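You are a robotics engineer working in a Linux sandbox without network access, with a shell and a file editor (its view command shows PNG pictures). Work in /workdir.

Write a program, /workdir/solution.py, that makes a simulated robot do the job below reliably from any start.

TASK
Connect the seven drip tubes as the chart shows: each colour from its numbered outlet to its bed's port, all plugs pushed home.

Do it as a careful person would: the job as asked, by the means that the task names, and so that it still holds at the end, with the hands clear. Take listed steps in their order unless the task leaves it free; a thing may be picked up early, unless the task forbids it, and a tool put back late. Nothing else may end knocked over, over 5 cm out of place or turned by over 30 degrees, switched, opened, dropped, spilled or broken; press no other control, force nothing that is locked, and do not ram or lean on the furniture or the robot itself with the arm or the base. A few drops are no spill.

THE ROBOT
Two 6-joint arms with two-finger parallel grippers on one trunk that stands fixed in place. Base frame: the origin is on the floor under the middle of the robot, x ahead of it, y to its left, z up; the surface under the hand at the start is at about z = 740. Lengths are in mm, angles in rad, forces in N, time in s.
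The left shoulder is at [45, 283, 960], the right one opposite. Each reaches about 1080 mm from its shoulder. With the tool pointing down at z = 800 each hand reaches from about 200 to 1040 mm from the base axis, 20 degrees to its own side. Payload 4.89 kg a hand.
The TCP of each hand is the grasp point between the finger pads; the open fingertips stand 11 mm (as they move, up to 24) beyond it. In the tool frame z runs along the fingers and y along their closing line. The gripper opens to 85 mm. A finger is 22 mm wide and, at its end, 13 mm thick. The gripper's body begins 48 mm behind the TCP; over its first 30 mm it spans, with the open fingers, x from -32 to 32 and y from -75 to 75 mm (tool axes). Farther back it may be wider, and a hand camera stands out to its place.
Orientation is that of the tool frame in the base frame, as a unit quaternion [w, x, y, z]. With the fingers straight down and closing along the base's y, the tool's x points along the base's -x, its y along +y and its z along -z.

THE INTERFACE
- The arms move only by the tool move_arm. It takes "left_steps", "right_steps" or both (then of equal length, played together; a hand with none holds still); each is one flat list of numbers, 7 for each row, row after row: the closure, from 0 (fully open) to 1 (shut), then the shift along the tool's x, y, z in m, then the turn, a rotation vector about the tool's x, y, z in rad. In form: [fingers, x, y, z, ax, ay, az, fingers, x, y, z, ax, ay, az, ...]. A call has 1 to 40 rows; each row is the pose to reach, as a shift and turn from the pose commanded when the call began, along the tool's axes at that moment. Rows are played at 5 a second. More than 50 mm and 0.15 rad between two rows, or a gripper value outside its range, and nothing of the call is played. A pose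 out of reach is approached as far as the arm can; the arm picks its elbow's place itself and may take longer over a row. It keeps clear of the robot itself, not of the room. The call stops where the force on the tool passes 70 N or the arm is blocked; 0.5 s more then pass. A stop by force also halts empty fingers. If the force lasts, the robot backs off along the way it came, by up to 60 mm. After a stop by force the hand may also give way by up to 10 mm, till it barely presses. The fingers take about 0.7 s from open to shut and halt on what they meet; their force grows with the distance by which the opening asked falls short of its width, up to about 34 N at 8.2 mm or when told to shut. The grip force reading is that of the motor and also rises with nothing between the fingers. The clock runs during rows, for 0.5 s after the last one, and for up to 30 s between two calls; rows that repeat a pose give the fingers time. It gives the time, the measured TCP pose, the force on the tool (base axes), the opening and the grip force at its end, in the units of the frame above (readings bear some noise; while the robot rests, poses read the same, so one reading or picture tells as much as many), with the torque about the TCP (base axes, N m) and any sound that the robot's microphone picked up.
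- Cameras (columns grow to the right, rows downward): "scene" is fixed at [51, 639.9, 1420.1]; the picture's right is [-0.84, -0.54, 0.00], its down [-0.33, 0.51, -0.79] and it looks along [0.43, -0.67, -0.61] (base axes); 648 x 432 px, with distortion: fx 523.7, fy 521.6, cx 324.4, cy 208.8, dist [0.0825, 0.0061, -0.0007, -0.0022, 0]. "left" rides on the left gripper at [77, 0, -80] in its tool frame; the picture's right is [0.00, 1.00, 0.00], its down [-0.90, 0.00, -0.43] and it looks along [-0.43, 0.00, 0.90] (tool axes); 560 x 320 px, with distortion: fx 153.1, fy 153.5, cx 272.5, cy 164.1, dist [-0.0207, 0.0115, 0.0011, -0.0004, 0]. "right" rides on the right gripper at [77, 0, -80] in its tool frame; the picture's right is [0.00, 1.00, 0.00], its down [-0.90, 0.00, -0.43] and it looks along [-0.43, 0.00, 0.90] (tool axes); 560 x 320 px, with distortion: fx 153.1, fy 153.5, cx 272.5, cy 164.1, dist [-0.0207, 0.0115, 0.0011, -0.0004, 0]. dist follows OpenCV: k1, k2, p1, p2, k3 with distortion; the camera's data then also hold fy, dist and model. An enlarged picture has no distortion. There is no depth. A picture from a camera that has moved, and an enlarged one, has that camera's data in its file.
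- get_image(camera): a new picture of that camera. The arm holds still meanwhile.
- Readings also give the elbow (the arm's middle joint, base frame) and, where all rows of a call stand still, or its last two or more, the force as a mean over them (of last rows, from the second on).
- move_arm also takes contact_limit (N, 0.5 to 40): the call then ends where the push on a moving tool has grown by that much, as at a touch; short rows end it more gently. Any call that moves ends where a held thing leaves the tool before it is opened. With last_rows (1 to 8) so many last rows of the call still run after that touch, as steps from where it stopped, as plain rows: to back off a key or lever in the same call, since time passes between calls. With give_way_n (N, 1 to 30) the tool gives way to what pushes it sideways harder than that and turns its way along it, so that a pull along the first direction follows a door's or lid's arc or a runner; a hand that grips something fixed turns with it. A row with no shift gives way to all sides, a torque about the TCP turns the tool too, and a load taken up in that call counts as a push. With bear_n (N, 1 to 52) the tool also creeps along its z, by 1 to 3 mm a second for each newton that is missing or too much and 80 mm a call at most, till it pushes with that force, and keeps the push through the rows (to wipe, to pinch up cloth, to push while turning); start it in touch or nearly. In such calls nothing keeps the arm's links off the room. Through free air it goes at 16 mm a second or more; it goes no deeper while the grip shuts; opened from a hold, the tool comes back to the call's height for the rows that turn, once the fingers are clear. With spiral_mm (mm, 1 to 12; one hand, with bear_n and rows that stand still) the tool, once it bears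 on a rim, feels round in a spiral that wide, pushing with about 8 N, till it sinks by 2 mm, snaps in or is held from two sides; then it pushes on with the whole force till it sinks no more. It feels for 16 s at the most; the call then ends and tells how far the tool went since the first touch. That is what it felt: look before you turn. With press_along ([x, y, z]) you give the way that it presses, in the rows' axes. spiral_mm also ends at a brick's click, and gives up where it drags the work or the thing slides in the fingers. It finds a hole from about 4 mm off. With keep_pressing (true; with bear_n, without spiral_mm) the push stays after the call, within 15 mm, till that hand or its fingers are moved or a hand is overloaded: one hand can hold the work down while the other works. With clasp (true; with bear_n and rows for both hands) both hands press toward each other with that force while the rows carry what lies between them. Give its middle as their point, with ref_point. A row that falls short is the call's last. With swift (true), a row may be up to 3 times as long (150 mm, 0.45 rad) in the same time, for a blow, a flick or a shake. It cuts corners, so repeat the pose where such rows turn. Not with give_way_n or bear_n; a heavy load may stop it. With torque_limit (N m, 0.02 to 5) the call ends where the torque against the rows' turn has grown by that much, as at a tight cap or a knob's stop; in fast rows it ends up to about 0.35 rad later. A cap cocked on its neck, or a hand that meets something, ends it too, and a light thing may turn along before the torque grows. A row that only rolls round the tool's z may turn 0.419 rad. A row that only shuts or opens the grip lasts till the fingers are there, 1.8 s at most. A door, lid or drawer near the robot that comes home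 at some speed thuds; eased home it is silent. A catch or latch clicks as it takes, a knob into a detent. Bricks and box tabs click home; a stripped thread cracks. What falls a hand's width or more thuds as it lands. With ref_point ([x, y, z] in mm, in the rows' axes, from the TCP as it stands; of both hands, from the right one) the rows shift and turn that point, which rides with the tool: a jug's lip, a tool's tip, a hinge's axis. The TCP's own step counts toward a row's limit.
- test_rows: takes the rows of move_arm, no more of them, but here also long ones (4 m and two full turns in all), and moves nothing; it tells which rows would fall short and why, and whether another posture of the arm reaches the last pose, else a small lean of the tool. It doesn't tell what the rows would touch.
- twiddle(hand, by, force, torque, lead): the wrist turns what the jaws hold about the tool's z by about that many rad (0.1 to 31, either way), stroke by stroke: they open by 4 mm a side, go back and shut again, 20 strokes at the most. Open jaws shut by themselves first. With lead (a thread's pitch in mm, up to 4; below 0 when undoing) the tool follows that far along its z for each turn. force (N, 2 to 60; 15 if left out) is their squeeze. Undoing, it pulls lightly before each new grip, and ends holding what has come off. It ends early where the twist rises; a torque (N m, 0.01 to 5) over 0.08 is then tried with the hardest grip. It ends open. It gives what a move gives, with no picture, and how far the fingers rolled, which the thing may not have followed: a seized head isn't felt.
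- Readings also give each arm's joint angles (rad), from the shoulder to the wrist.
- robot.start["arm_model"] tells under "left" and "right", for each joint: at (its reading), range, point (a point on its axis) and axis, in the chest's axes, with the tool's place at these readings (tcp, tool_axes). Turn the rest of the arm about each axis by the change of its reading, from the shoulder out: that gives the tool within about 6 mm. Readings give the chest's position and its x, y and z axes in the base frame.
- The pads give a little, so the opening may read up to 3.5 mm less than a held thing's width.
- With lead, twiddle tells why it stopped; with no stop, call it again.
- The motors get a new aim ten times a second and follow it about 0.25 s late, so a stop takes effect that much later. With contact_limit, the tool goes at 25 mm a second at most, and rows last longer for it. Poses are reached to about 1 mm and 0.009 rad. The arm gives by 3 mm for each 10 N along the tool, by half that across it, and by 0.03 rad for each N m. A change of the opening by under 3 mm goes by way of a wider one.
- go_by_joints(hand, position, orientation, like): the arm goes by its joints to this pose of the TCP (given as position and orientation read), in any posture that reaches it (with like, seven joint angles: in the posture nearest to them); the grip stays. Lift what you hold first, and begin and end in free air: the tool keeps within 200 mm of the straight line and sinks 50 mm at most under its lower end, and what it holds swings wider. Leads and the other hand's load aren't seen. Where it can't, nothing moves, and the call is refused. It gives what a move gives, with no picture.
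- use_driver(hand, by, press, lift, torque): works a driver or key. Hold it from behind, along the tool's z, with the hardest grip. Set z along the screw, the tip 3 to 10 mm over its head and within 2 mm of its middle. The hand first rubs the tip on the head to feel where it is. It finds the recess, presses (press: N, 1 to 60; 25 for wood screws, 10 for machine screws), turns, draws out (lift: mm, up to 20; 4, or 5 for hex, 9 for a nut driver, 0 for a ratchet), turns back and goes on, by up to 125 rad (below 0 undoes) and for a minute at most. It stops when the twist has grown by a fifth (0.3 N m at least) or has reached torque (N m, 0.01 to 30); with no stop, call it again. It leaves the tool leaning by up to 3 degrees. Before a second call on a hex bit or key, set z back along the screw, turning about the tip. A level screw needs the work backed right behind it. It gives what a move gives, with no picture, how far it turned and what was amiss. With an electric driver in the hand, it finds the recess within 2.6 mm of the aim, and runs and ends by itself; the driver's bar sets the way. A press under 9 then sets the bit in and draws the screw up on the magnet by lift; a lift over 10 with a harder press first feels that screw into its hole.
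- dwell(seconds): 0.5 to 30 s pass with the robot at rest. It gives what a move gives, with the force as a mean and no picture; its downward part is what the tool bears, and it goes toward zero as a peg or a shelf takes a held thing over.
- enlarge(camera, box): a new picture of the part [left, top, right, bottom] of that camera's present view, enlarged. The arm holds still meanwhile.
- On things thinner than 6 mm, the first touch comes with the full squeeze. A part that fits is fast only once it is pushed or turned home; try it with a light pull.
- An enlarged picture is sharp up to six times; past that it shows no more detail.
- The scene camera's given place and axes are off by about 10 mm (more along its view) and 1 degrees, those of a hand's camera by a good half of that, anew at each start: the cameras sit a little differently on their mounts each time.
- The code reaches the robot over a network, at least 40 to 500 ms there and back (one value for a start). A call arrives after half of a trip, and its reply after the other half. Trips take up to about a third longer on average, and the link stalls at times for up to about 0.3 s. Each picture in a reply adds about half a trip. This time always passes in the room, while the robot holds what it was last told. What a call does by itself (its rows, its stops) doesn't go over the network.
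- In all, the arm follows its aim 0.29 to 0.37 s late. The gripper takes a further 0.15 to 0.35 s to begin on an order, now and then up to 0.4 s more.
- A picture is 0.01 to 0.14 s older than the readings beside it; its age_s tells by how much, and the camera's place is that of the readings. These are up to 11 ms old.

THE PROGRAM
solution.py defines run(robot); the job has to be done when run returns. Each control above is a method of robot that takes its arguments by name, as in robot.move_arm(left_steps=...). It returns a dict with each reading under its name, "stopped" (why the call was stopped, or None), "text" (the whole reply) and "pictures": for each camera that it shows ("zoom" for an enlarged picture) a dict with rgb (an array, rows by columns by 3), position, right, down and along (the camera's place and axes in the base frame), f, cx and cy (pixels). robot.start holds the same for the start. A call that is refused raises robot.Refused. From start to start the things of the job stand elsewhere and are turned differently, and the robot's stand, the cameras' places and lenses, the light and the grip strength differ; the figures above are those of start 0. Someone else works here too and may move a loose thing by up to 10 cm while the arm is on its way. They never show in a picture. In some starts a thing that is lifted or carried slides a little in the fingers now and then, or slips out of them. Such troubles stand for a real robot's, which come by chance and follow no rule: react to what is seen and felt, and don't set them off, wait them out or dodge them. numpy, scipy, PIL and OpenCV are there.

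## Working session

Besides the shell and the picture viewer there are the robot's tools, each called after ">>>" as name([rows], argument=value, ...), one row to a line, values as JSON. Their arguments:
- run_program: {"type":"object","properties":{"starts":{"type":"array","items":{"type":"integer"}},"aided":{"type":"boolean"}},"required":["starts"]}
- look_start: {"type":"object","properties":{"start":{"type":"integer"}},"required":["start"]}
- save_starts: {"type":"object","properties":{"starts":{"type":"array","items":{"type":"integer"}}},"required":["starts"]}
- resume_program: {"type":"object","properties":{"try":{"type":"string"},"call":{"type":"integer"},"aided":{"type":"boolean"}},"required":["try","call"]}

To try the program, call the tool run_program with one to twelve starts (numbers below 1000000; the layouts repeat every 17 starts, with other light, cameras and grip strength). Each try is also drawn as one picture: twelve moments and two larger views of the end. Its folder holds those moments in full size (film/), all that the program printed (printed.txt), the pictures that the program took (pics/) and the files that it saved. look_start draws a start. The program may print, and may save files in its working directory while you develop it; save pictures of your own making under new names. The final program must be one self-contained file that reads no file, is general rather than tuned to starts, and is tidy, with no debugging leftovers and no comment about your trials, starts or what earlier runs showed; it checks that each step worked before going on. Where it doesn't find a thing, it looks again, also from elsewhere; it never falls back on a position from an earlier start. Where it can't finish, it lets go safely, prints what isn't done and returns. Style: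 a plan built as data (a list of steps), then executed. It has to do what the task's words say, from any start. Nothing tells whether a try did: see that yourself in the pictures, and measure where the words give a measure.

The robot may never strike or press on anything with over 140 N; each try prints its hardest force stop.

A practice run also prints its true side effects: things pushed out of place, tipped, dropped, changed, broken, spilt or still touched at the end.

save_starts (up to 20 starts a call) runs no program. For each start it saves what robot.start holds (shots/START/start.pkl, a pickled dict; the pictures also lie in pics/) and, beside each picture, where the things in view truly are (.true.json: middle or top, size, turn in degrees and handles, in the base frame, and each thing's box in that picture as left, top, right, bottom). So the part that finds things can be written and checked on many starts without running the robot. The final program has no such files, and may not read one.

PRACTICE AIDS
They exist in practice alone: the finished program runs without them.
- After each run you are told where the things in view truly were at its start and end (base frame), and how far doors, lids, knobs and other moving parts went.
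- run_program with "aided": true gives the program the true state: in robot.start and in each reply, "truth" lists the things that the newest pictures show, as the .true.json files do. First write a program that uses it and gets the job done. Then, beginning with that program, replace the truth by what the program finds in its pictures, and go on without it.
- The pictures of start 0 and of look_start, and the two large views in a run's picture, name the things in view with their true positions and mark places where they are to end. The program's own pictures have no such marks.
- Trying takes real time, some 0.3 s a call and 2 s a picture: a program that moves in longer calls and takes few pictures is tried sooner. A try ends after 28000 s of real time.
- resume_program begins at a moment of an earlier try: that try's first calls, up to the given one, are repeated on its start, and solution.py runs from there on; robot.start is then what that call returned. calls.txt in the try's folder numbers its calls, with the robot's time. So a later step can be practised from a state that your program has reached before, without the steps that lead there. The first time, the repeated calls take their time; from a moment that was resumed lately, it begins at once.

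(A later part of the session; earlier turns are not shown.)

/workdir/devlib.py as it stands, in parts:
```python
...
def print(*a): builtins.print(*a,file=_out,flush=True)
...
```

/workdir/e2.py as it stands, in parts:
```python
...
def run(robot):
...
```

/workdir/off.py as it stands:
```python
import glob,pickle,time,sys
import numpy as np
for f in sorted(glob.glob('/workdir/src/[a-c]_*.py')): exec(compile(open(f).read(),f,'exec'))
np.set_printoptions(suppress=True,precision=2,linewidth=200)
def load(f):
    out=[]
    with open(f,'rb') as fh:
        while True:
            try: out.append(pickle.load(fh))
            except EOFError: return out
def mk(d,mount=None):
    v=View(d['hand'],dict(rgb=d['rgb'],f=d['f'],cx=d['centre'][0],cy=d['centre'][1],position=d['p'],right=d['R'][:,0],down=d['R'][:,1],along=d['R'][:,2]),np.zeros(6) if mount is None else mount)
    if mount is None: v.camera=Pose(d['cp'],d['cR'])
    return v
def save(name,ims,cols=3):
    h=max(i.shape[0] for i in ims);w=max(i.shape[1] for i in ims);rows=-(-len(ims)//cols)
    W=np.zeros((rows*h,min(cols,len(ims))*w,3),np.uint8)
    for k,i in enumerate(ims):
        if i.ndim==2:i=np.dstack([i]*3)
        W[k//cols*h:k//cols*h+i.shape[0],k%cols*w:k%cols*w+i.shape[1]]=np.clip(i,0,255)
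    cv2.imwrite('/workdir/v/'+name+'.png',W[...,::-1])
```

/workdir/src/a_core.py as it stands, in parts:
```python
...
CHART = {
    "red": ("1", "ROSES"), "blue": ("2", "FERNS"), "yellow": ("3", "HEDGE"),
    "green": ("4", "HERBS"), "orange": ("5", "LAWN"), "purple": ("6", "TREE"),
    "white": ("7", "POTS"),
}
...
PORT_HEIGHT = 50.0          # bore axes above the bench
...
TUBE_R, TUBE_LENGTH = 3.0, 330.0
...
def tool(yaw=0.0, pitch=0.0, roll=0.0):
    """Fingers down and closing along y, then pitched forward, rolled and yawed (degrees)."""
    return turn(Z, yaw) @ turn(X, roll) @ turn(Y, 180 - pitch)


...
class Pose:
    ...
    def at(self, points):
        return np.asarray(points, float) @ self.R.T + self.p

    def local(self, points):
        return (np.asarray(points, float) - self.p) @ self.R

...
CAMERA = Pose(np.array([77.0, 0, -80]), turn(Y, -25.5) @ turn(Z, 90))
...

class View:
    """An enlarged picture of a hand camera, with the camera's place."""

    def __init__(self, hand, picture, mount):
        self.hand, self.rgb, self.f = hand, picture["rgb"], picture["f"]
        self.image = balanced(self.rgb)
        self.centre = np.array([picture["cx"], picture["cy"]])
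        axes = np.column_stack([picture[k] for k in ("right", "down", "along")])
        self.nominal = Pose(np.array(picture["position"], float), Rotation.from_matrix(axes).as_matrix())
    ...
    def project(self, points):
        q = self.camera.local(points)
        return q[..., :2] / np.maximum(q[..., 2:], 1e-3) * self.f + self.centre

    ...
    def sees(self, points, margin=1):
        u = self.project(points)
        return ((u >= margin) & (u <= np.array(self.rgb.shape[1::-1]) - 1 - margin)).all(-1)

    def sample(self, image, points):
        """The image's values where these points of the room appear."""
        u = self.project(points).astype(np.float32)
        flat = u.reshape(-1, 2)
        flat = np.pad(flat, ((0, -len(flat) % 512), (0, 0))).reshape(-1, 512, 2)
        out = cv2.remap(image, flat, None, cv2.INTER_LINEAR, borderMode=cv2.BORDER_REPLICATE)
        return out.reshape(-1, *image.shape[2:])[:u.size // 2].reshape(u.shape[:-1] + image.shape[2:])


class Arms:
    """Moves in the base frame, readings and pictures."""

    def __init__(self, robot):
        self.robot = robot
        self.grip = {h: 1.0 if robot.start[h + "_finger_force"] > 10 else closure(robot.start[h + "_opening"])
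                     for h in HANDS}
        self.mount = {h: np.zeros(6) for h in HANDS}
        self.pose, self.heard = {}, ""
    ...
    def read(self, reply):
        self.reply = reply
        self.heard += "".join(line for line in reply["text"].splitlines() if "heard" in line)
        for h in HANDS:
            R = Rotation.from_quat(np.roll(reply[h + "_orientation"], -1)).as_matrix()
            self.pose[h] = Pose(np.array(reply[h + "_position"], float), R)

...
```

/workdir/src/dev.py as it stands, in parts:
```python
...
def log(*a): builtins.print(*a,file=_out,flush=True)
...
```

View /workdir/v/b.png

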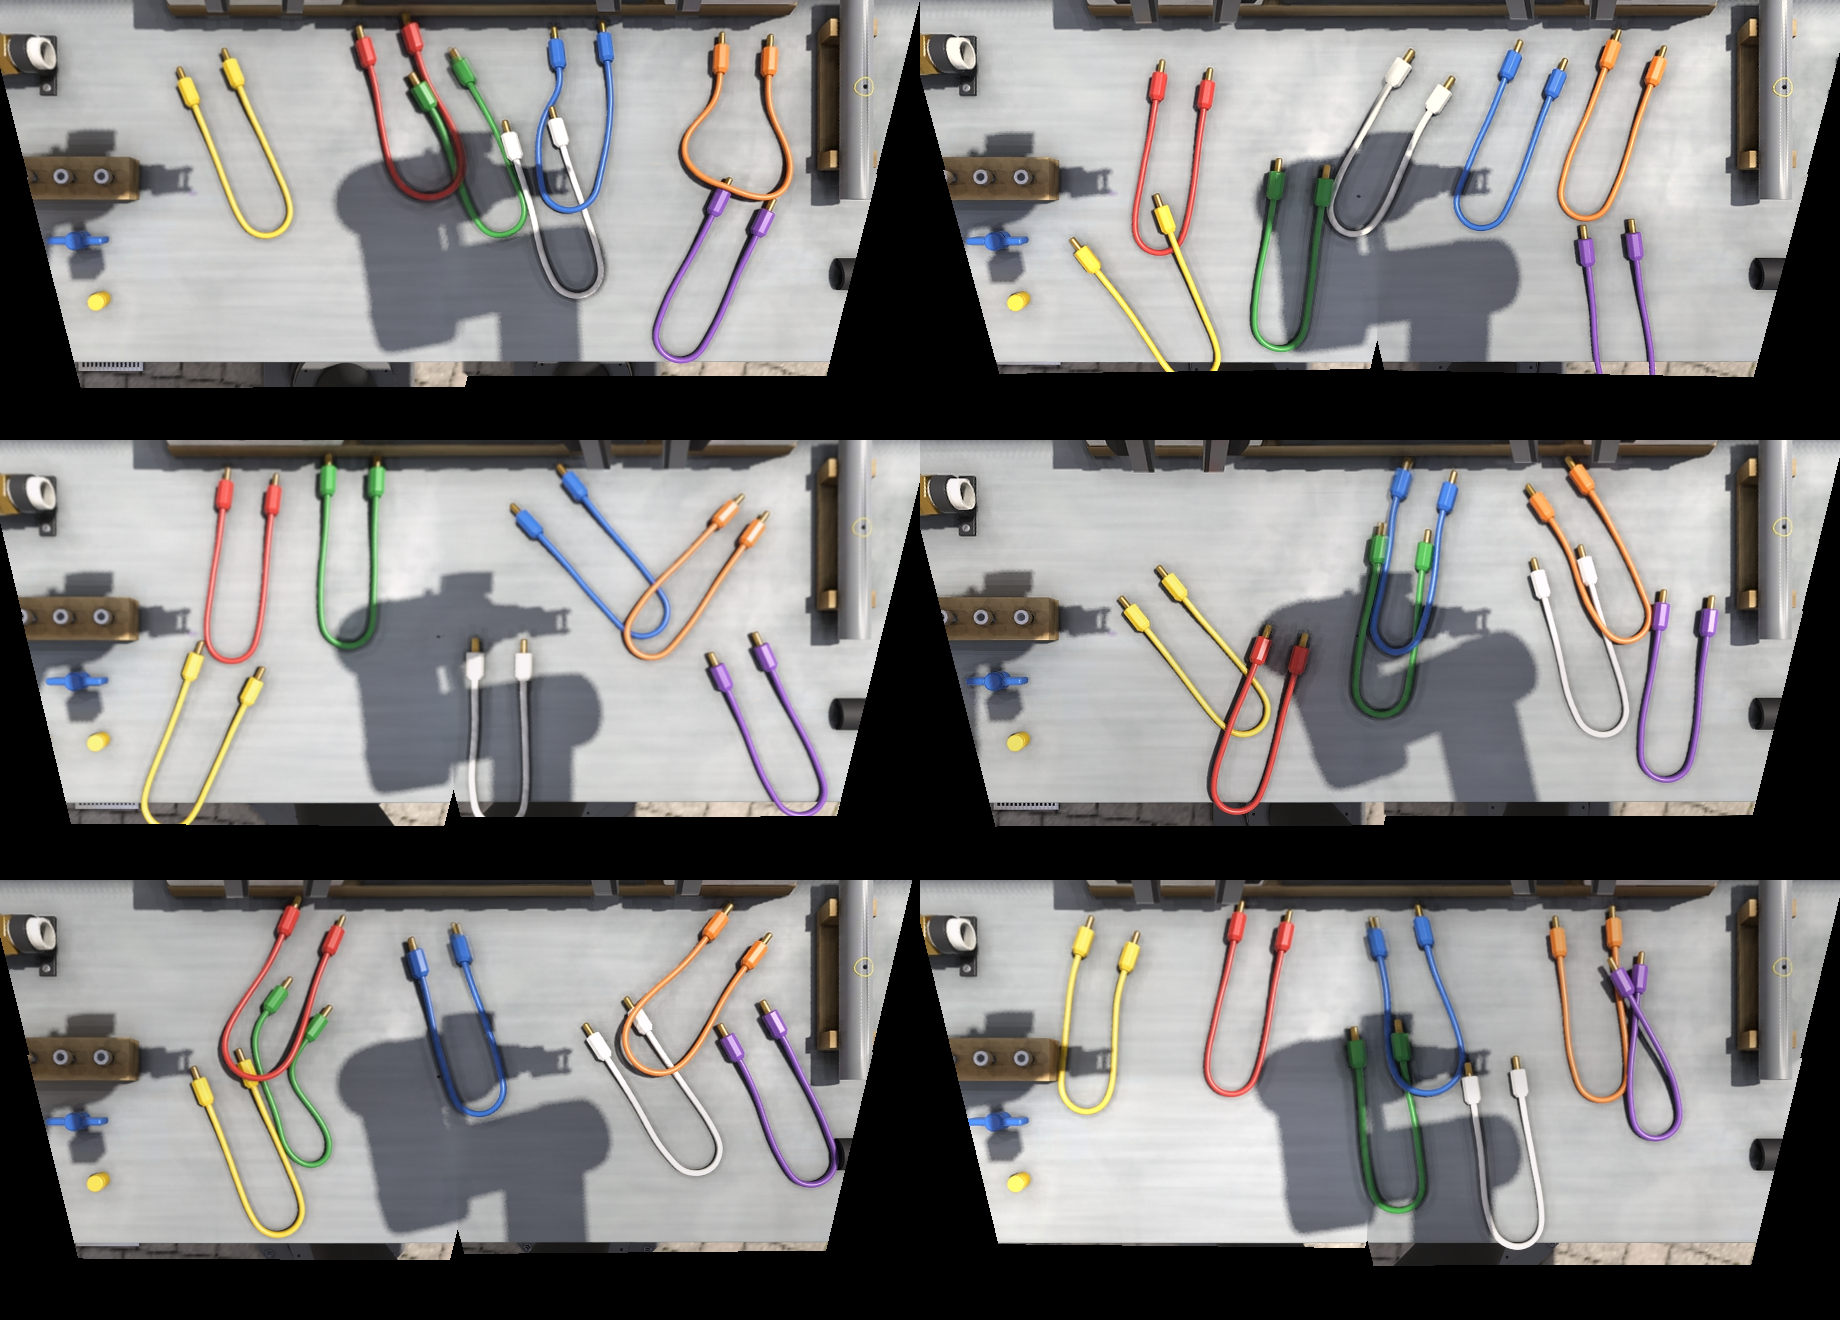

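View /workdir/v/a.png

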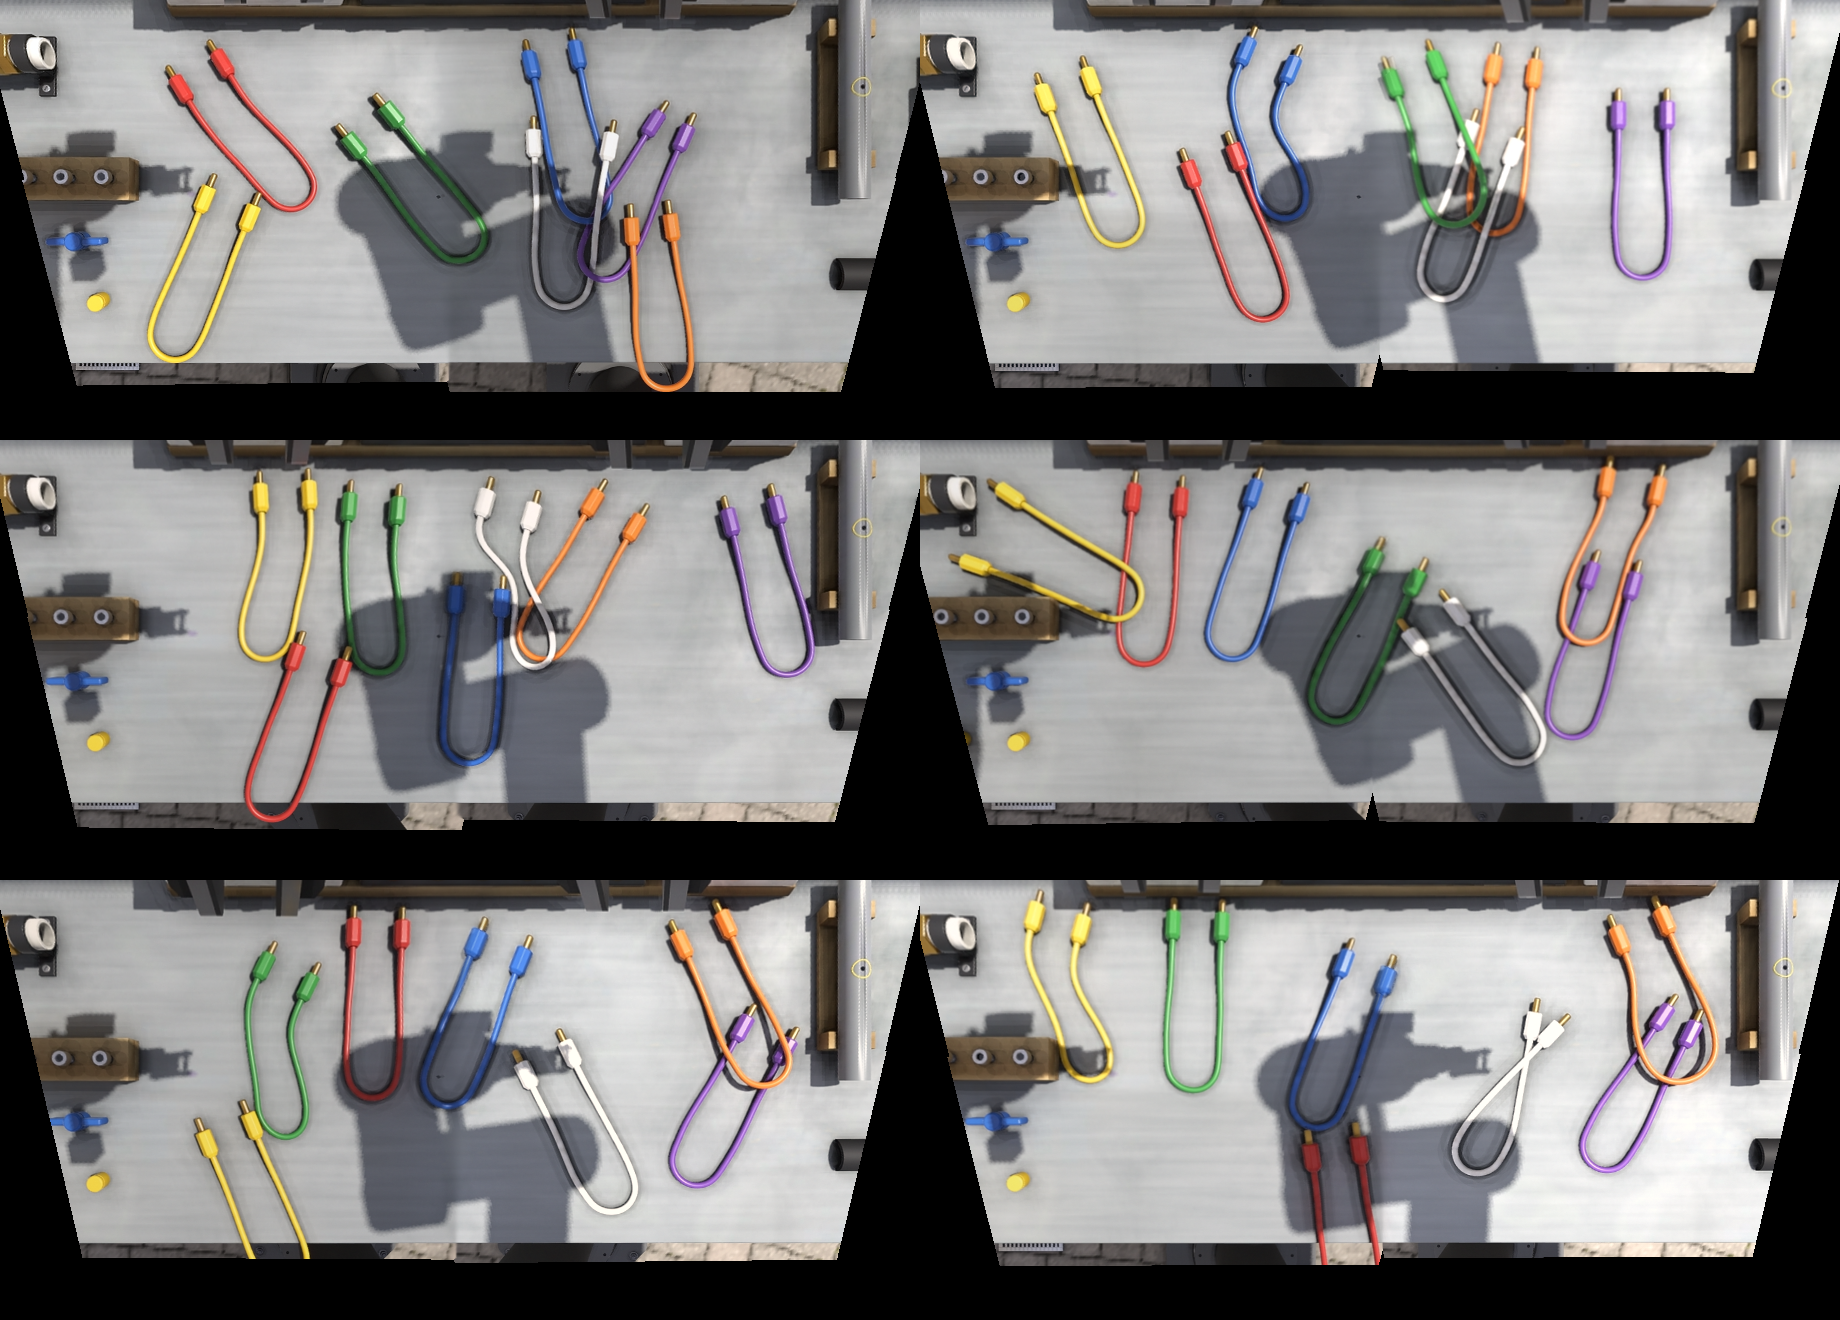

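```bash
cd /workdir; cat > src/c_bench.py <<'E'


# ---------------------------------------------------------------- seeing the tubes on the bench
HUES = {"red": (358, 10), "orange": (24, 8), "yellow": (53, 8), "green": (125, 30),
        "blue": (215, 15), "purple": (272, 20), "brass": (42, 10)}


def ramp(x, low, high):
    return np.clip((x - low) / (high - low), 0, 1)


def likeness(image, colour):
    """For each pixel, from 0 to 1: how much it looks like this colour."""
    hue, saturation, value = np.moveaxis(cv2.cvtColor(image, cv2.COLOR_RGB2HSV), -1, 0)
    if colour == "white":
        return ramp(saturation, .3, .18) * ramp(value, 50, 80)
    middle, width = HUES[colour]
    off = np.abs((hue - middle + 180) % 360 - 180)
    return ramp(off, width + 7, width) * ramp(saturation, .27, .42) * ramp(value, 15, 30)


def across(d):
    return np.stack([-d[..., 1], d[..., 0]], -1)


def heading(angle):
    return np.stack([np.cos(angle), np.sin(angle)], -1)


class BenchMap:
    """The bench from above, one cell to the mm, in the manifold's x and y."""
    CORNER, SHAPE = np.array([-440, -430]), (460, 940)

    def __init__(self, views, manifold):
        x, y = np.indices(self.SHAPE) + self.CORNER[:, None, None]
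        cells = manifold.at(np.stack([x, y, 0 * x + TUBE_R + 1 - PORT_HEIGHT], -1))
        self.maps, total = dict.fromkeys([*HUES, "white", "thing"], 0.0), 1e-9
        for view in views:
            u = view.project(cells)
            weight = ramp(np.minimum(u, np.array(view.rgb.shape[1::-1]) - 1 - u).min(-1), 0, 300) ** 8
            weight = (weight * 1e12 * ~behind_fingers(view, cells)).astype(np.float32)
            for name, layer in self.layers(view).items():
                self.maps[name] = self.maps[name] + weight * view.sample(layer, cells)
            total = total + weight
        self.maps = {name: layer / total for name, layer in self.maps.items()}

    @staticmethod
    def layers(view):
        layers = {colour: likeness(view.image, colour) for colour in HUES}
        grey = view.image.mean(2)
        around = cv2.medianBlur(np.clip(grey, 0, 255).astype(np.uint8), 41) + 1.0
        sunlit = np.percentile(grey, 75)
        brighter = ramp(grey / around, 1.03, 1.13) * np.maximum(ramp(grey / around, 2.2, 1.8), ramp(grey / sunlit, 1.04, 1.1))
        layers["white"] = (likeness(view.image, "white") * brighter).astype(np.float32)
        layers["thing"] = np.maximum(ramp(1 - view.image.min(2) / view.image.max(2), .35, .5), ramp(grey / sunlit, .2, .12))
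        return layers

    def value(self, name, points):
        index = np.moveaxis(points - self.CORNER, -1, 0)
        return ndimage.map_coordinates(self.maps[name], index, order=1)

    def mean(self, name, points, directions, along, aside):
        """The layer's mean over a pattern of offsets, laid at each point in its direction."""
        along, aside = (a.ravel()[:, None] for a in np.meshgrid(along, aside))
        d = directions[..., None, :]
        return self.value(name, points[..., None, :] + along * d + aside * across(d)).mean(-1)

    def plugness(self, colour, rears, directions):
        """How much it looks as if a plug began at these points and pointed this way."""
        body = self.mean(colour, rears, directions, (7, 13, 19, 25), (-5, 0, 5))
        beside = self.mean(colour, rears, directions, (-6, 8, 22, 36), (-11, 11))
        neck = self.mean(colour, rears, directions, (-9, -5, 34, 39), (-6, 6))
        pin = self.mean("brass", rears, directions, (32, 35, 38), (-1, 1))
        return (body - beside - neck) * (.6 + .4 * pin)

    def tubeness(self, colour, points, directions):
        core = self.mean(colour, points, directions, (-1, 1), (-1.5, 0, 1.5))
        return core - .7 * self.mean(colour, points, directions, (0,), (-5.5, 5.5))

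    def plugs(self, colour, most=4):
        """The likeliest plugs of this colour: rear points, headings and scores."""
        solid = cv2.blur(self.maps[colour], (9, 9))[::2, ::2]
        middles = np.argwhere(solid > .7) * 2.0 + self.CORNER
        middles = middles[::len(middles) // 1500 + 1]
        angles = np.tile(np.radians(np.arange(0, 360, 10.0)), len(middles))
        rears = np.repeat(middles, 36, axis=0) - 16 * heading(angles)
        scores, found = self.plugness(colour, rears, heading(angles)), []
        while len(found) < most and scores.size and scores.max() > .25:
            k = scores.argmax()
            found.append((rears[k], angles[k], scores[k]))
            scores[np.linalg.norm(rears + 16 * heading(angles) - rears[k] - 16 * heading(angles[k]), axis=1) < 12] = 0
        return found

    def follow(self, colour, rear, angle):
        """Follow a tube from this plug, keeping the best ways at each step. Returns its score and its line."""
        step, bends = 5.0, np.radians(np.arange(-20, 21, 4.0))
        lines, angles, scores = rear[None, None], np.array([angle + np.pi]), np.zeros(1)
        best = (-np.inf, None)
        for n in range(1, int(1.1 * TUBE_LENGTH / step)):
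            parent = np.repeat(np.arange(len(scores)), len(bends))
            bend = np.tile(bends, len(scores))
            angles = angles[parent] + bend
            tips = lines[parent, -1] + step * heading(angles)
            scores = scores[parent] + self.tubeness(colour, tips, heading(angles)) - 4 * bend ** 2
            if n > 12:
                scores -= 1.0 * (np.linalg.norm(lines[parent, :-8] - tips[:, None], axis=2).min(1) < 4)
            order = np.argsort(-scores)
            states = np.round(np.c_[tips / 1.5, angles / .1])[order] @ [1e6, 1e3, 1]
            kept = order[np.sort(np.unique(states, return_index=True)[1])[:150]]
            lines = np.concatenate([lines[parent[kept]], tips[kept, None]], 1)
            angles, scores = angles[kept], scores[kept]
            if n * step > .88 * TUBE_LENGTH:
                ended = scores / n + .3 * self.plugness(colour, lines[:, -1], heading(angles))
                if ended.max() > best[0]:
                    best = (ended.max(), lines[ended.argmax()])
        return best

    def tube(self, colour):
        """The middle line of this colour's tube from plug to plug, or None."""
        best = (.55, None)
        for rear, angle, plugness in self.plugs(colour):
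            score, line = self.follow(colour, rear, angle)
            if score + .3 * plugness > best[0]:
                best = (score + .3 * plugness, line)
        self.score = best[0]
        return best[1]


def behind_fingers(view, points):
    """Which points the camera's own, nearly shut fingers may hide."""
    q = view.tool.local(points) - CAMERA.p
    return (-q[..., 0] / q[..., 2] > .6) & (np.abs(q[..., 1] / q[..., 2]) < .32)
E
cat > t5.py <<'E'
from off import *
COL=dict(red=(255,0,0),blue=(0,0,255),yellow=(255,255,0),green=(0,255,0),orange=(255,128,0),purple=(200,0,255),white=(0,255,255))
def ortho(V,m):
    x,y=np.indices(BenchMap.SHAPE)+BenchMap.CORNER[:,None,None];G=m.at(np.stack([x,y,0*x-46],-1));acc=0;W=0
    for v in V:
        u=v.project(G);w=np.clip(np.minimum(u,[559,317]-u).min(-1),0,None)**4
        acc=acc+v.sample(v.image,G)*w[...,None];W=W+w
    return np.ascontiguousarray(np.clip(acc/(W[...,None]+1e-9),0,255).astype(np.uint8))
def px(P): return np.int32((P-BenchMap.CORNER)[...,::-1]*16)
if __name__=='__main__':
  ims=[];wh=[]
  for d in sys.argv[1:]:
    L=load(f'runs/{d}/log.pkl');m=[Pose(e['p'],e['R']) for e in L if e['tag']=='manifold'][0]
    V=[mk(e['v']) for e in L if e['tag']=='survey'];t=time.time();B=BenchMap(V,m);t1=time.time()-t;im=ortho(V,m)//2+60;o=[]
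    for c in CHART:
        l=B.tube(c);o.append(f'{c[0]} {B.score:.2f} {0 if l is None else 5*len(l)-5}')
        if l is not None: cv2.polylines(im,[px(l)],False,COL[c],1,cv2.LINE_AA,4)
    print(d,o,round(t1,1),round(time.time()-t,1));ims.append(im[::-1,::-1]);wh.append(B.maps['white'][::-1,::-1]*255)
  save('a',ims,2);save('b',wh,2)
E
python t5.py 016_start{1,2,4,6,7,8,9,10,11,12,13,14} 015_start{0,3,5,16}
```

```text
016_start1 ['r 1.35 330', 'b 1.22 320', 'y 1.55 325', 'g 1.26 320', 'o 1.43 325', 'p 1.27 320', 'w 1.32 330'] 3.6 24.3
016_start2 ['r 1.42 330', 'b 1.41 325', 'y 0.55 0', 'g 1.51 320', 'o 1.31 320', 'p 0.63 295', 'w 1.35 325'] 2.6 20.1
016_start4 ['r 1.35 325', 'b 1.34 325', 'y 1.42 315', 'g 1.11 325', 'o 0.55 0', 'p 1.29 315', 'w 0.70 295'] 2.5 18.1
016_start6 ['r 1.50 325', 'b 1.34 325', 'y 1.43 325', 'g 1.34 325', 'o 1.31 315', 'p 1.24 320', 'w 1.44 325'] 2.8 24.9
016_start7 ['r 1.36 320', 'b 1.39 325', 'y 0.55 0', 'g 1.10 325', 'o 0.99 340', 'p 1.25 320', 'w 1.39 325'] 3.4 24.3
016_start8 ['r 1.31 325', 'b 1.49 335', 'y 0.71 295', 'g 1.48 325', 'o 1.29 325', 'p 0.88 330', 'w 1.50 325'] 4.8 31.2
016_start9 ['r 1.53 330', 'b 1.32 330', 'y 1.53 320', 'g 1.31 320', 'o 1.52 320', 'p 1.22 325', 'w 1.22 325'] 2.9 21.3
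016_start10 ['r 1.51 325', 'b 1.24 330', 'y 1.54 325', 'g 1.43 320', 'o 0.55 0', 'p 1.21 320', 'w 1.16 325'] 2.2 19.3
016_start11 ['r 1.54 325', 'b 1.46 325', 'y 0.91 330', 'g 1.30 325', 'o 1.41 320', 'p 1.21 325', 'w 1.36 325'] 2.2 20.5
016_start12 ['r 1.36 325', 'b 1.35 325', 'y 0.55 0', 'g 1.40 325', 'o 1.31 315', 'p 1.28 320', 'w 1.31 325'] 2.4 23.0
016_start13 ['r 1.43 325', 'b 1.43 325', 'y 0.55 0', 'g 1.22 325', 'o 1.36 325', 'p 0.96 295', 'w 1.43 325'] 3.4 26.7
016_start14 ['r 0.63 295', 'b 1.36 325', 'y 0.55 0', 'g 1.01 325', 'o 1.21 320', 'p 1.01 345', 'w 0.73 355'] 3.3 25.1
015_start0 ['r 1.27 295', 'b 1.29 325', 'y 0.55 0', 'g 0.98 295', 'o 1.49 320', 'p 0.62 295', 'w 1.36 330'] 3.4 25.3
015_start3 ['r 0.71 295', 'b 1.51 320', 'y 1.35 320', 'g 1.25 340', 'o 0.55 0', 'p 1.25 325', 'w 0.88 295'] 3.6 26.7
015_start5 ['r 0.96 295', 'b 1.27 320', 'y 1.52 330', 'g 1.19 315', 'o 0.55 0', 'p 1.13 325', 'w 1.44 325'] 3.5 22.9
015_start16 ['r 0.57 295', 'b 1.27 330', 'y 0.93 335', 'g 1.14 320', 'o 1.43 325', 'p 0.55 0', 'w 1.48 330'] 3.2 29.7
```

```bash
cd /workdir; cat > t6.py <<'E'
from off import *
rows=[]
for d in sorted(glob.glob('runs/01[56]_*')):
    L=load(f'{d}/log.pkl');m=[Pose(e['p'],e['R']) for e in L if e['tag']=='manifold'][0]
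    x,y=np.meshgrid(np.arange(-330,-45.),np.arange(-300,350.));G=m.at(np.stack([x,y,0*x-46],-1))
    H=np.zeros((100,360))
    for v in [mk(e['v']) for e in L if e['tag']=='survey']:
        hsv=cv2.cvtColor(v.sample(v.image,G),cv2.COLOR_RGB2HSV)[v.sees(G)]
        H+=np.histogram2d(hsv[:,1],(hsv[:,0]+30)%360,[100,360],[[0,1],[0,360]])[0]
    im=np.clip(np.log1p(H)*60,0,255)[::-1].astype(np.uint8);im=np.dstack([im]*3)
    for h in range(0,360,30): im[:,h,0]=128
    im[[0,50,70],:,1]=100
    rows.append(cv2.resize(im,None,fx=1.5,fy=1.5,interpolation=cv2.INTER_NEAREST))
save('a',rows,3)
E
python t6.py
```

```text
(no output)
```

View /workdir/v/a.png

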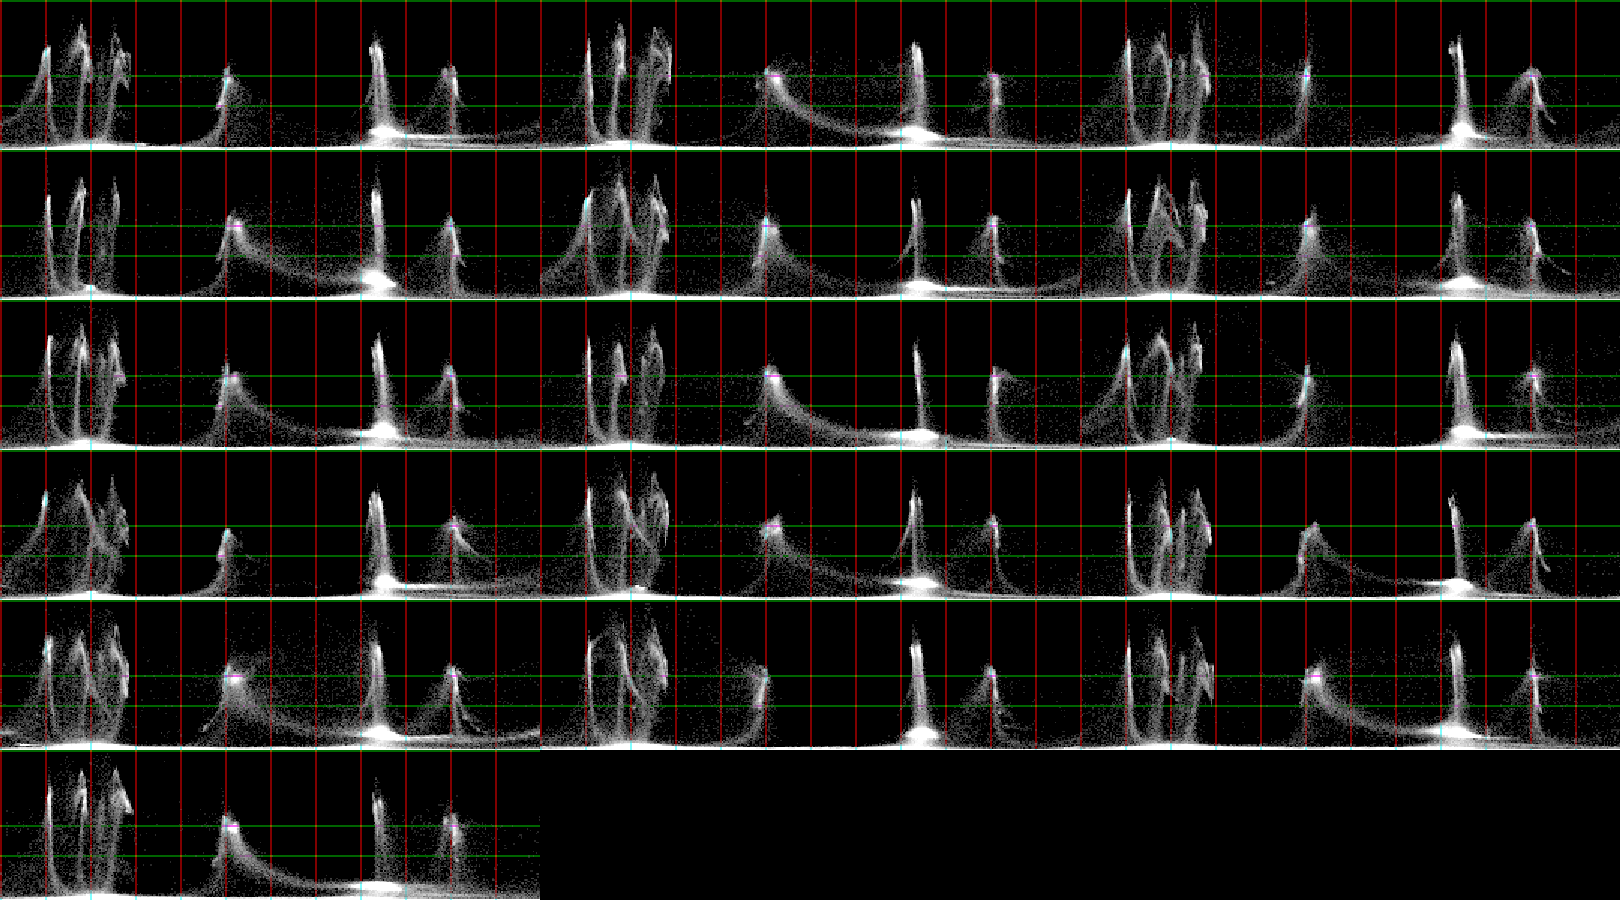

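```bash
cd /workdir; python - <<'E'
s=open('src/a_core.py').read()
a=s.index('        u = self.project(points).astype(np.float32)');b=s.index('class Arms')
s=s[:a]+'        return lookup(image, self.project(points))\n\n\n'+s[b:]
s=s.replace('''class View:''','''def lookup(image, pixels):
    """The image's values at these (column, row) places."""
    flat = pixels.reshape(-1, 2).astype(np.float32)
    rows = np.concatenate([flat, np.zeros((1024 - len(flat) % 1024, 2), np.float32)]).reshape(-1, 1024, 2)
    out = cv2.remap(image, rows, None, cv2.INTER_LINEAR, borderMode=cv2.BORDER_REPLICATE)
    return out.reshape(-1, *image.shape[2:])[:len(flat)].reshape(pixels.shape[:-1] + image.shape[2:])


class View:''')
open('src/a_core.py','w').write(s)
s=open('src/c_bench.py').read()
s=s.replace('''HUES = {"red": (358, 10), "orange": (24, 8), "yellow": (53, 8), "green": (125, 30),
        "blue": (215, 15), "purple": (272, 20), "brass": (42, 10)}''','''# colour: its hue, the spread of that, and its least saturation
HUES = {"red": (358, 11, .33), "orange": (25, 8, .33), "yellow": (52, 8, .33), "green": (128, 25, .25),
        "blue": (220, 12, .37), "purple": (275, 20, .25), "brass": (38, 6, .3)}''')
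s=s.replace('''    middle, width = HUES[colour]''','''    middle, width, least = HUES[colour]''').replace('ramp(off, width + 7, width) * ramp(saturation, .27, .42)','ramp(off, width + 4, width) * ramp(saturation, least - .06, least + .06)')
s=s.replace('''        index = np.moveaxis(points - self.CORNER, -1, 0)
        return ndimage.map_coordinates(self.maps[name], index, order=1)''','''        return lookup(self.maps[name], (points - self.CORNER)[..., ::-1])''')
s=s.replace('{name: layer / total for','{name: np.float32(layer / total) for')
open('src/c_bench.py','w').write(s)
E
python t5.py 016_start{1,2,4,6,7,8,9,10,11,12,13,14} 015_start{0,3,5,16}
```

```text
016_start1 ['r 1.36 330', 'b 1.21 320', 'y 1.55 330', 'g 1.39 325', 'o 1.43 325', 'p 1.43 320', 'w 1.34 330'] 3.6 25.1
016_start2 ['r 1.45 330', 'b 1.41 325', 'y 0.74 295', 'g 1.55 325', 'o 1.31 320', 'p 0.67 295', 'w 1.36 325'] 3.4 22.7
016_start4 ['r 1.40 325', 'b 1.34 325', 'y 1.45 315', 'g 1.37 325', 'o 0.55 0', 'p 1.45 320', 'w 0.70 295'] 3.5 21.5
016_start6 ['r 1.50 325', 'b 1.35 325', 'y 1.46 325', 'g 1.39 325', 'o 1.31 315', 'p 1.31 320', 'w 1.45 325'] 4.4 28.0
016_start7 ['r 1.37 320', 'b 1.37 325', 'y 1.39 325', 'g 1.37 325', 'o 0.55 0', 'p 1.40 320', 'w 1.40 325'] 4.2 20.6
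016_start8 ['r 1.33 325', 'b 1.49 335', 'y 1.43 325', 'g 1.50 325', 'o 1.30 320', 'p 1.18 320', 'w 1.51 320'] 2.5 22.8
016_start9 ['r 1.53 330', 'b 1.32 330', 'y 1.54 320', 'g 1.46 325', 'o 1.53 325', 'p 1.35 325', 'w 1.23 325'] 3.2 24.2
016_start10 ['r 1.52 320', 'b 1.23 330', 'y 1.55 330', 'g 1.49 320', 'o 0.55 0', 'p 1.43 320', 'w 1.19 325'] 2.9 21.5
016_start11 ['r 1.53 325', 'b 1.49 325', 'y 1.42 325', 'g 1.46 330', 'o 1.42 325', 'p 1.45 325', 'w 1.39 325'] 3.3 24.8
016_start12 ['r 1.36 330', 'b 1.34 325', 'y 1.52 330', 'g 1.45 320', 'o 1.30 320', 'p 1.41 325', 'w 1.34 330'] 3.3 24.0
016_start13 ['r 1.44 325', 'b 1.43 325', 'y 0.70 295', 'g 1.45 325', 'o 1.35 325', 'p 1.21 320', 'w 1.43 325'] 2.7 18.3
016_start14 ['r 0.63 295', 'b 1.38 325', 'y 1.33 325', 'g 1.28 320', 'o 1.20 315', 'p 0.98 295', 'w 1.18 330'] 2.7 19.4
015_start0 ['r 1.29 295', 'b 1.29 325', 'y 1.36 310', 'g 1.21 295', 'o 1.47 320', 'p 0.68 295', 'w 1.38 330'] 2.6 17.2
015_start3 ['r 0.73 295', 'b 1.54 320', 'y 1.36 325', 'g 1.33 340', 'o 0.55 0', 'p 1.39 325', 'w 0.90 295'] 2.8 16.8
015_start5 ['r 0.97 295', 'b 1.29 320', 'y 1.54 330', 'g 1.28 310', 'o 0.55 0', 'p 1.41 325', 'w 1.46 325'] 2.0 20.0
015_start16 ['r 0.98 295', 'b 1.27 330', 'y 1.52 320', 'g 1.18 320', 'o 1.46 325', 'p 0.92 295', 'w 1.50 330'] 2.6 20.7
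```

```bash
cd /workdir; cat > t7.py <<'E'
from t5 import *
import cProfile
L=load(f'runs/016_start10/log.pkl');m=[Pose(e['p'],e['R']) for e in L if e['tag']=='manifold'][0]
V=[mk(e['v']) for e in L if e['tag']=='survey'];B=BenchMap(V,m)
print(B.plugs('orange'))
save('a',[B.maps[c][::-1,::-1]*255 for c in('orange','brass','white','thing')],2)
cProfile.run("B.tube('red')",sort='tottime')
E
python t7.py | head -20
```

```text
[(array([-38.24, -74.78]), np.float64(2.9670597283903604), np.float32(0.76384884)), (array([-148.78,  475.76]), np.float64(4.886921905584122), np.float32(0.6612254)), (array([  -2.96, -333.47]), np.float64(2.792526803190927), np.float32(0.53931224)), (array([-177.76,  372.78]), np.float64(6.1086523819801535), np.float32(0.5195243))]
         86150 function calls in 2.590 seconds

   Ordered by: internal time

   ncalls  tottime  percall  cumtime  percall filename:lineno(function)
     1326    0.665    0.001    0.665    0.001 {method 'reduce' of 'numpy.ufunc' objects}
        4    0.577    0.144    2.515    0.629 c_bench.py:94(follow)
      780    0.525    0.001    1.065    0.001 c_bench.py:62(mean)
      780    0.108    0.000    0.295    0.000 c_bench.py:59(value)
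      780    0.075    0.000    0.075    0.000 {remap}
      780    0.073    0.000    0.073    0.000 {method 'astype' of 'numpy.ndarray' objects}
      240    0.071    0.000    0.632    0.003 _linalg.py:2623(norm)
      630    0.064    0.000    0.083    0.000 c_bench.py:27(heading)
      568    0.052    0.000    0.052    0.000 {method 'argsort' of 'numpy.ndarray' objects}
     1276    0.037    0.000    0.047    0.000 _stride_tricks_impl.py:340(_broadcast_to)
     1410    0.034    0.000    0.038    0.000 shape_base.py:380(stack)
      284    0.034    0.000    0.040    0.000 _index_tricks_impl.py:344(__getitem__)
      780    0.027    0.000    0.187    0.000 a_core.py:110(lookup)
      284    0.025    0.000    0.063    0.000 _arraysetops_impl.py:348(_unique1d)Exception ignored on flushing sys.stdout:
BrokenPipeError: [Errno 32] Broken pipe
```

View /workdir/v/a.png

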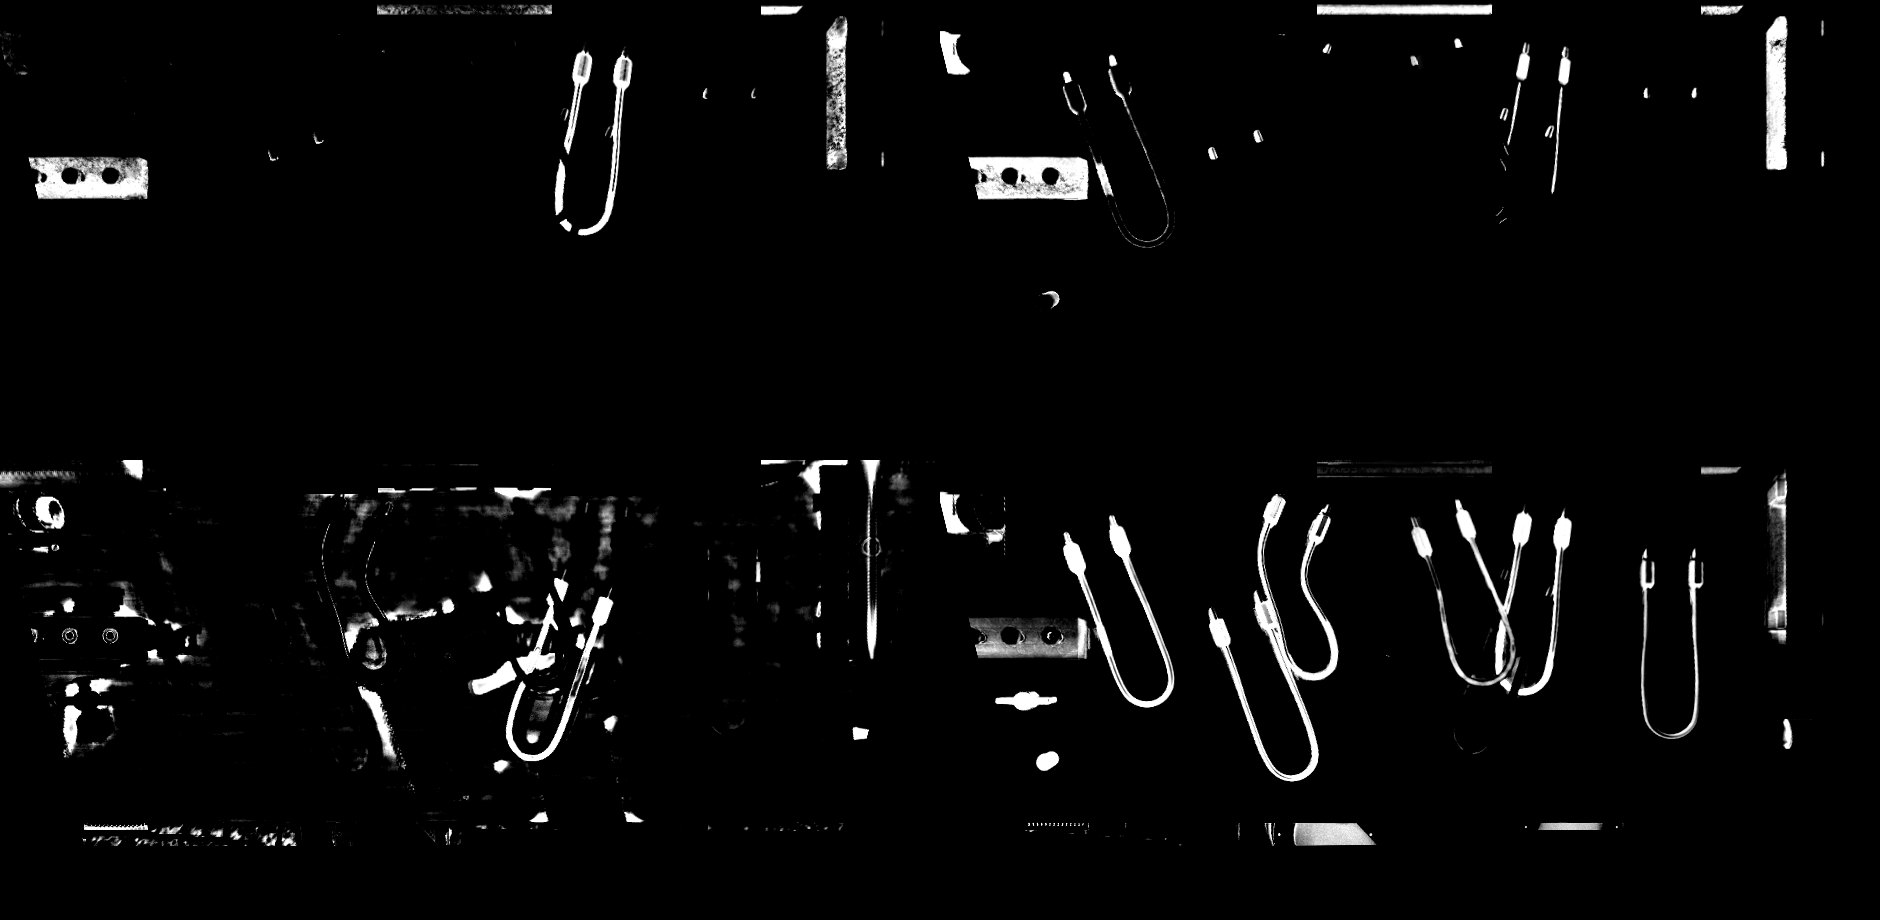

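```bash
cd /workdir; python - <<'E'
s=open('src/c_bench.py').read()
s=s.replace('''def likeness(image, colour):
    """For each pixel, from 0 to 1: how much it looks like this colour."""
    hue, saturation, value = np.moveaxis(cv2.cvtColor(image, cv2.COLOR_RGB2HSV), -1, 0)
''','''def likeness(view, colour):
    """For each pixel, from 0 to 1: how much it looks like this colour."""
    hue, saturation, value = cv2.split(cv2.cvtColor(view.image, cv2.COLOR_RGB2HSV))
    hue -= 6 * ramp(np.float32(view.rgb[..., 0]), 242, 253)     # overexposed red drifts towards yellow
''').replace('likeness(view.image,','likeness(view,')
s=s.replace(' * 1e12 * ~behind_fingers(view, cells))',' * 1e12)')
s=s[:s.index('\n\ndef behind_fingers')]
s=s.replace('''        pin = self.mean("brass", rears, directions, (32, 35, 38), (-1, 1))
        return (body - beside - neck) * (.6 + .4 * pin)''','''        pin = self.mean("brass", rears, directions, (32, 35, 38), (-1, 1))
        tail = self.mean(colour, rears, directions, (-8, -14, -20), (-1, 1))
        ahead = self.mean(colour, rears, directions, (47, 53), (-1, 1))
        return (body - beside - neck) * (.5 + .2 * pin + .3 * (tail - ahead))''')
s=s.replace('''        along, aside = (a.ravel()[:, None] for a in np.meshgrid(along, aside))
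        d = directions[..., None, :]
        return self.value(name, points[..., None, :] + along * d + aside * across(d)).mean(-1)''','''        sideways = across(directions)
        places = np.array([points + a * directions + b * sideways for a in along for b in aside])
        return self.value(name, places).mean(0)''')
s=s.replace('''            if n > 12:
                scores -= 1.0 * (np.linalg.norm(lines[parent, :-8] - tips[:, None], axis=2).min(1) < 4)
''','').replace('''            angles, scores = angles[kept], scores[kept]
''','''            retraced = (np.linalg.norm(lines[:, :-8] - lines[:, -1:], axis=2) < 4).any(1)
            angles, scores = angles[kept], scores[kept] - retraced
''').replace('[:150]]','[:100]]').replace('scores.max() > .25','scores.max() > .2')
s=s.replace('''                best = (score + .3 * plugness, line)
''','''                best = (score + .3 * plugness, line)
            if best[0] > 1.25:
                break
''')
open('src/c_bench.py','w').write(s)
E
python t5.py 016_start{1,2,4,6,7,8,9,10,11,12,13,14} 015_start{0,3,5,16}; python t5.py 016_start{1,2,4,8,10,14} 015_start{3,5} >/dev/null
```

```text
016_start1 ['r 1.42 330', 'b 1.41 330', 'y 1.54 325', 'g 1.40 320', 'o 1.49 325', 'p 1.46 320', 'w 1.31 325'] 3.1 5.7
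016_start2 ['r 1.46 325', 'b 1.42 325', 'y 0.74 295', 'g 1.55 325', 'o 1.42 325', 'p 0.67 295', 'w 1.38 325'] 2.7 6.3
016_start4 ['r 1.48 330', 'b 1.47 330', 'y 0.78 295', 'g 1.49 335', 'o 1.29 315', 'p 1.45 315', 'w 0.71 295'] 2.6 6.4
016_start6 ['r 1.49 320', 'b 1.33 325', 'y 1.46 325', 'g 1.41 325', 'o 1.38 325', 'p 1.33 315', 'w 1.42 325'] 2.6 6.0
016_start7 ['r 1.51 330', 'b 1.37 325', 'y 1.39 325', 'g 1.35 320', 'o 1.38 325', 'p 1.41 315', 'w 1.41 320'] 2.6 5.2
016_start8 ['r 1.46 330', 'b 1.48 330', 'y 1.47 325', 'g 1.50 325', 'o 1.39 330', 'p 1.20 320', 'w 1.51 320'] 2.6 5.9
016_start9 ['r 1.53 330', 'b 1.38 330', 'y 1.52 320', 'g 1.46 320', 'o 1.54 320', 'p 1.38 325', 'w 1.28 325'] 2.8 5.6
016_start10 ['r 1.53 320', 'b 1.31 330', 'y 1.55 330', 'g 1.52 320', 'o 1.37 320', 'p 1.46 320', 'w 1.24 330'] 3.0 6.6
016_start11 ['r 1.54 325', 'b 1.50 320', 'y 1.44 330', 'g 1.46 325', 'o 1.46 325', 'p 1.45 325', 'w 1.35 325'] 2.8 5.5
016_start12 ['r 1.43 330', 'b 1.45 330', 'y 1.53 330', 'g 1.46 320', 'o 1.35 330', 'p 1.47 325', 'w 1.33 325'] 2.4 5.0
016_start13 ['r 1.55 330', 'b 1.47 325', 'y 0.71 295', 'g 1.48 325', 'o 1.41 330', 'p 1.17 305', 'w 1.39 320'] 3.0 7.1
016_start14 ['r 0.63 295', 'b 1.41 325', 'y 1.44 325', 'g 1.50 330', 'o 1.33 330', 'p 1.18 320', 'w 1.19 330'] 3.0 7.0
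015_start0 ['r 1.48 325', 'b 1.30 325', 'y 1.50 325', 'g 1.50 325', 'o 1.50 320', 'p 1.47 325', 'w 1.42 325'] 2.7 5.1
015_start3 ['r 1.25 330', 'b 1.53 320', 'y 1.33 320', 'g 1.31 340', 'o 1.34 320', 'p 1.44 320', 'w 0.86 320'] 2.4 6.0
015_start5 ['r 1.39 300', 'b 1.28 320', 'y 1.54 330', 'g 1.44 325', 'o 1.42 320', 'p 1.48 325', 'w 1.45 325'] 2.6 5.1
015_start16 ['r 1.45 325', 'b 1.29 325', 'y 1.53 320', 'g 1.18 320', 'o 1.50 325', 'p 1.24 295', 'w 1.49 325'] 2.4 6.1
```

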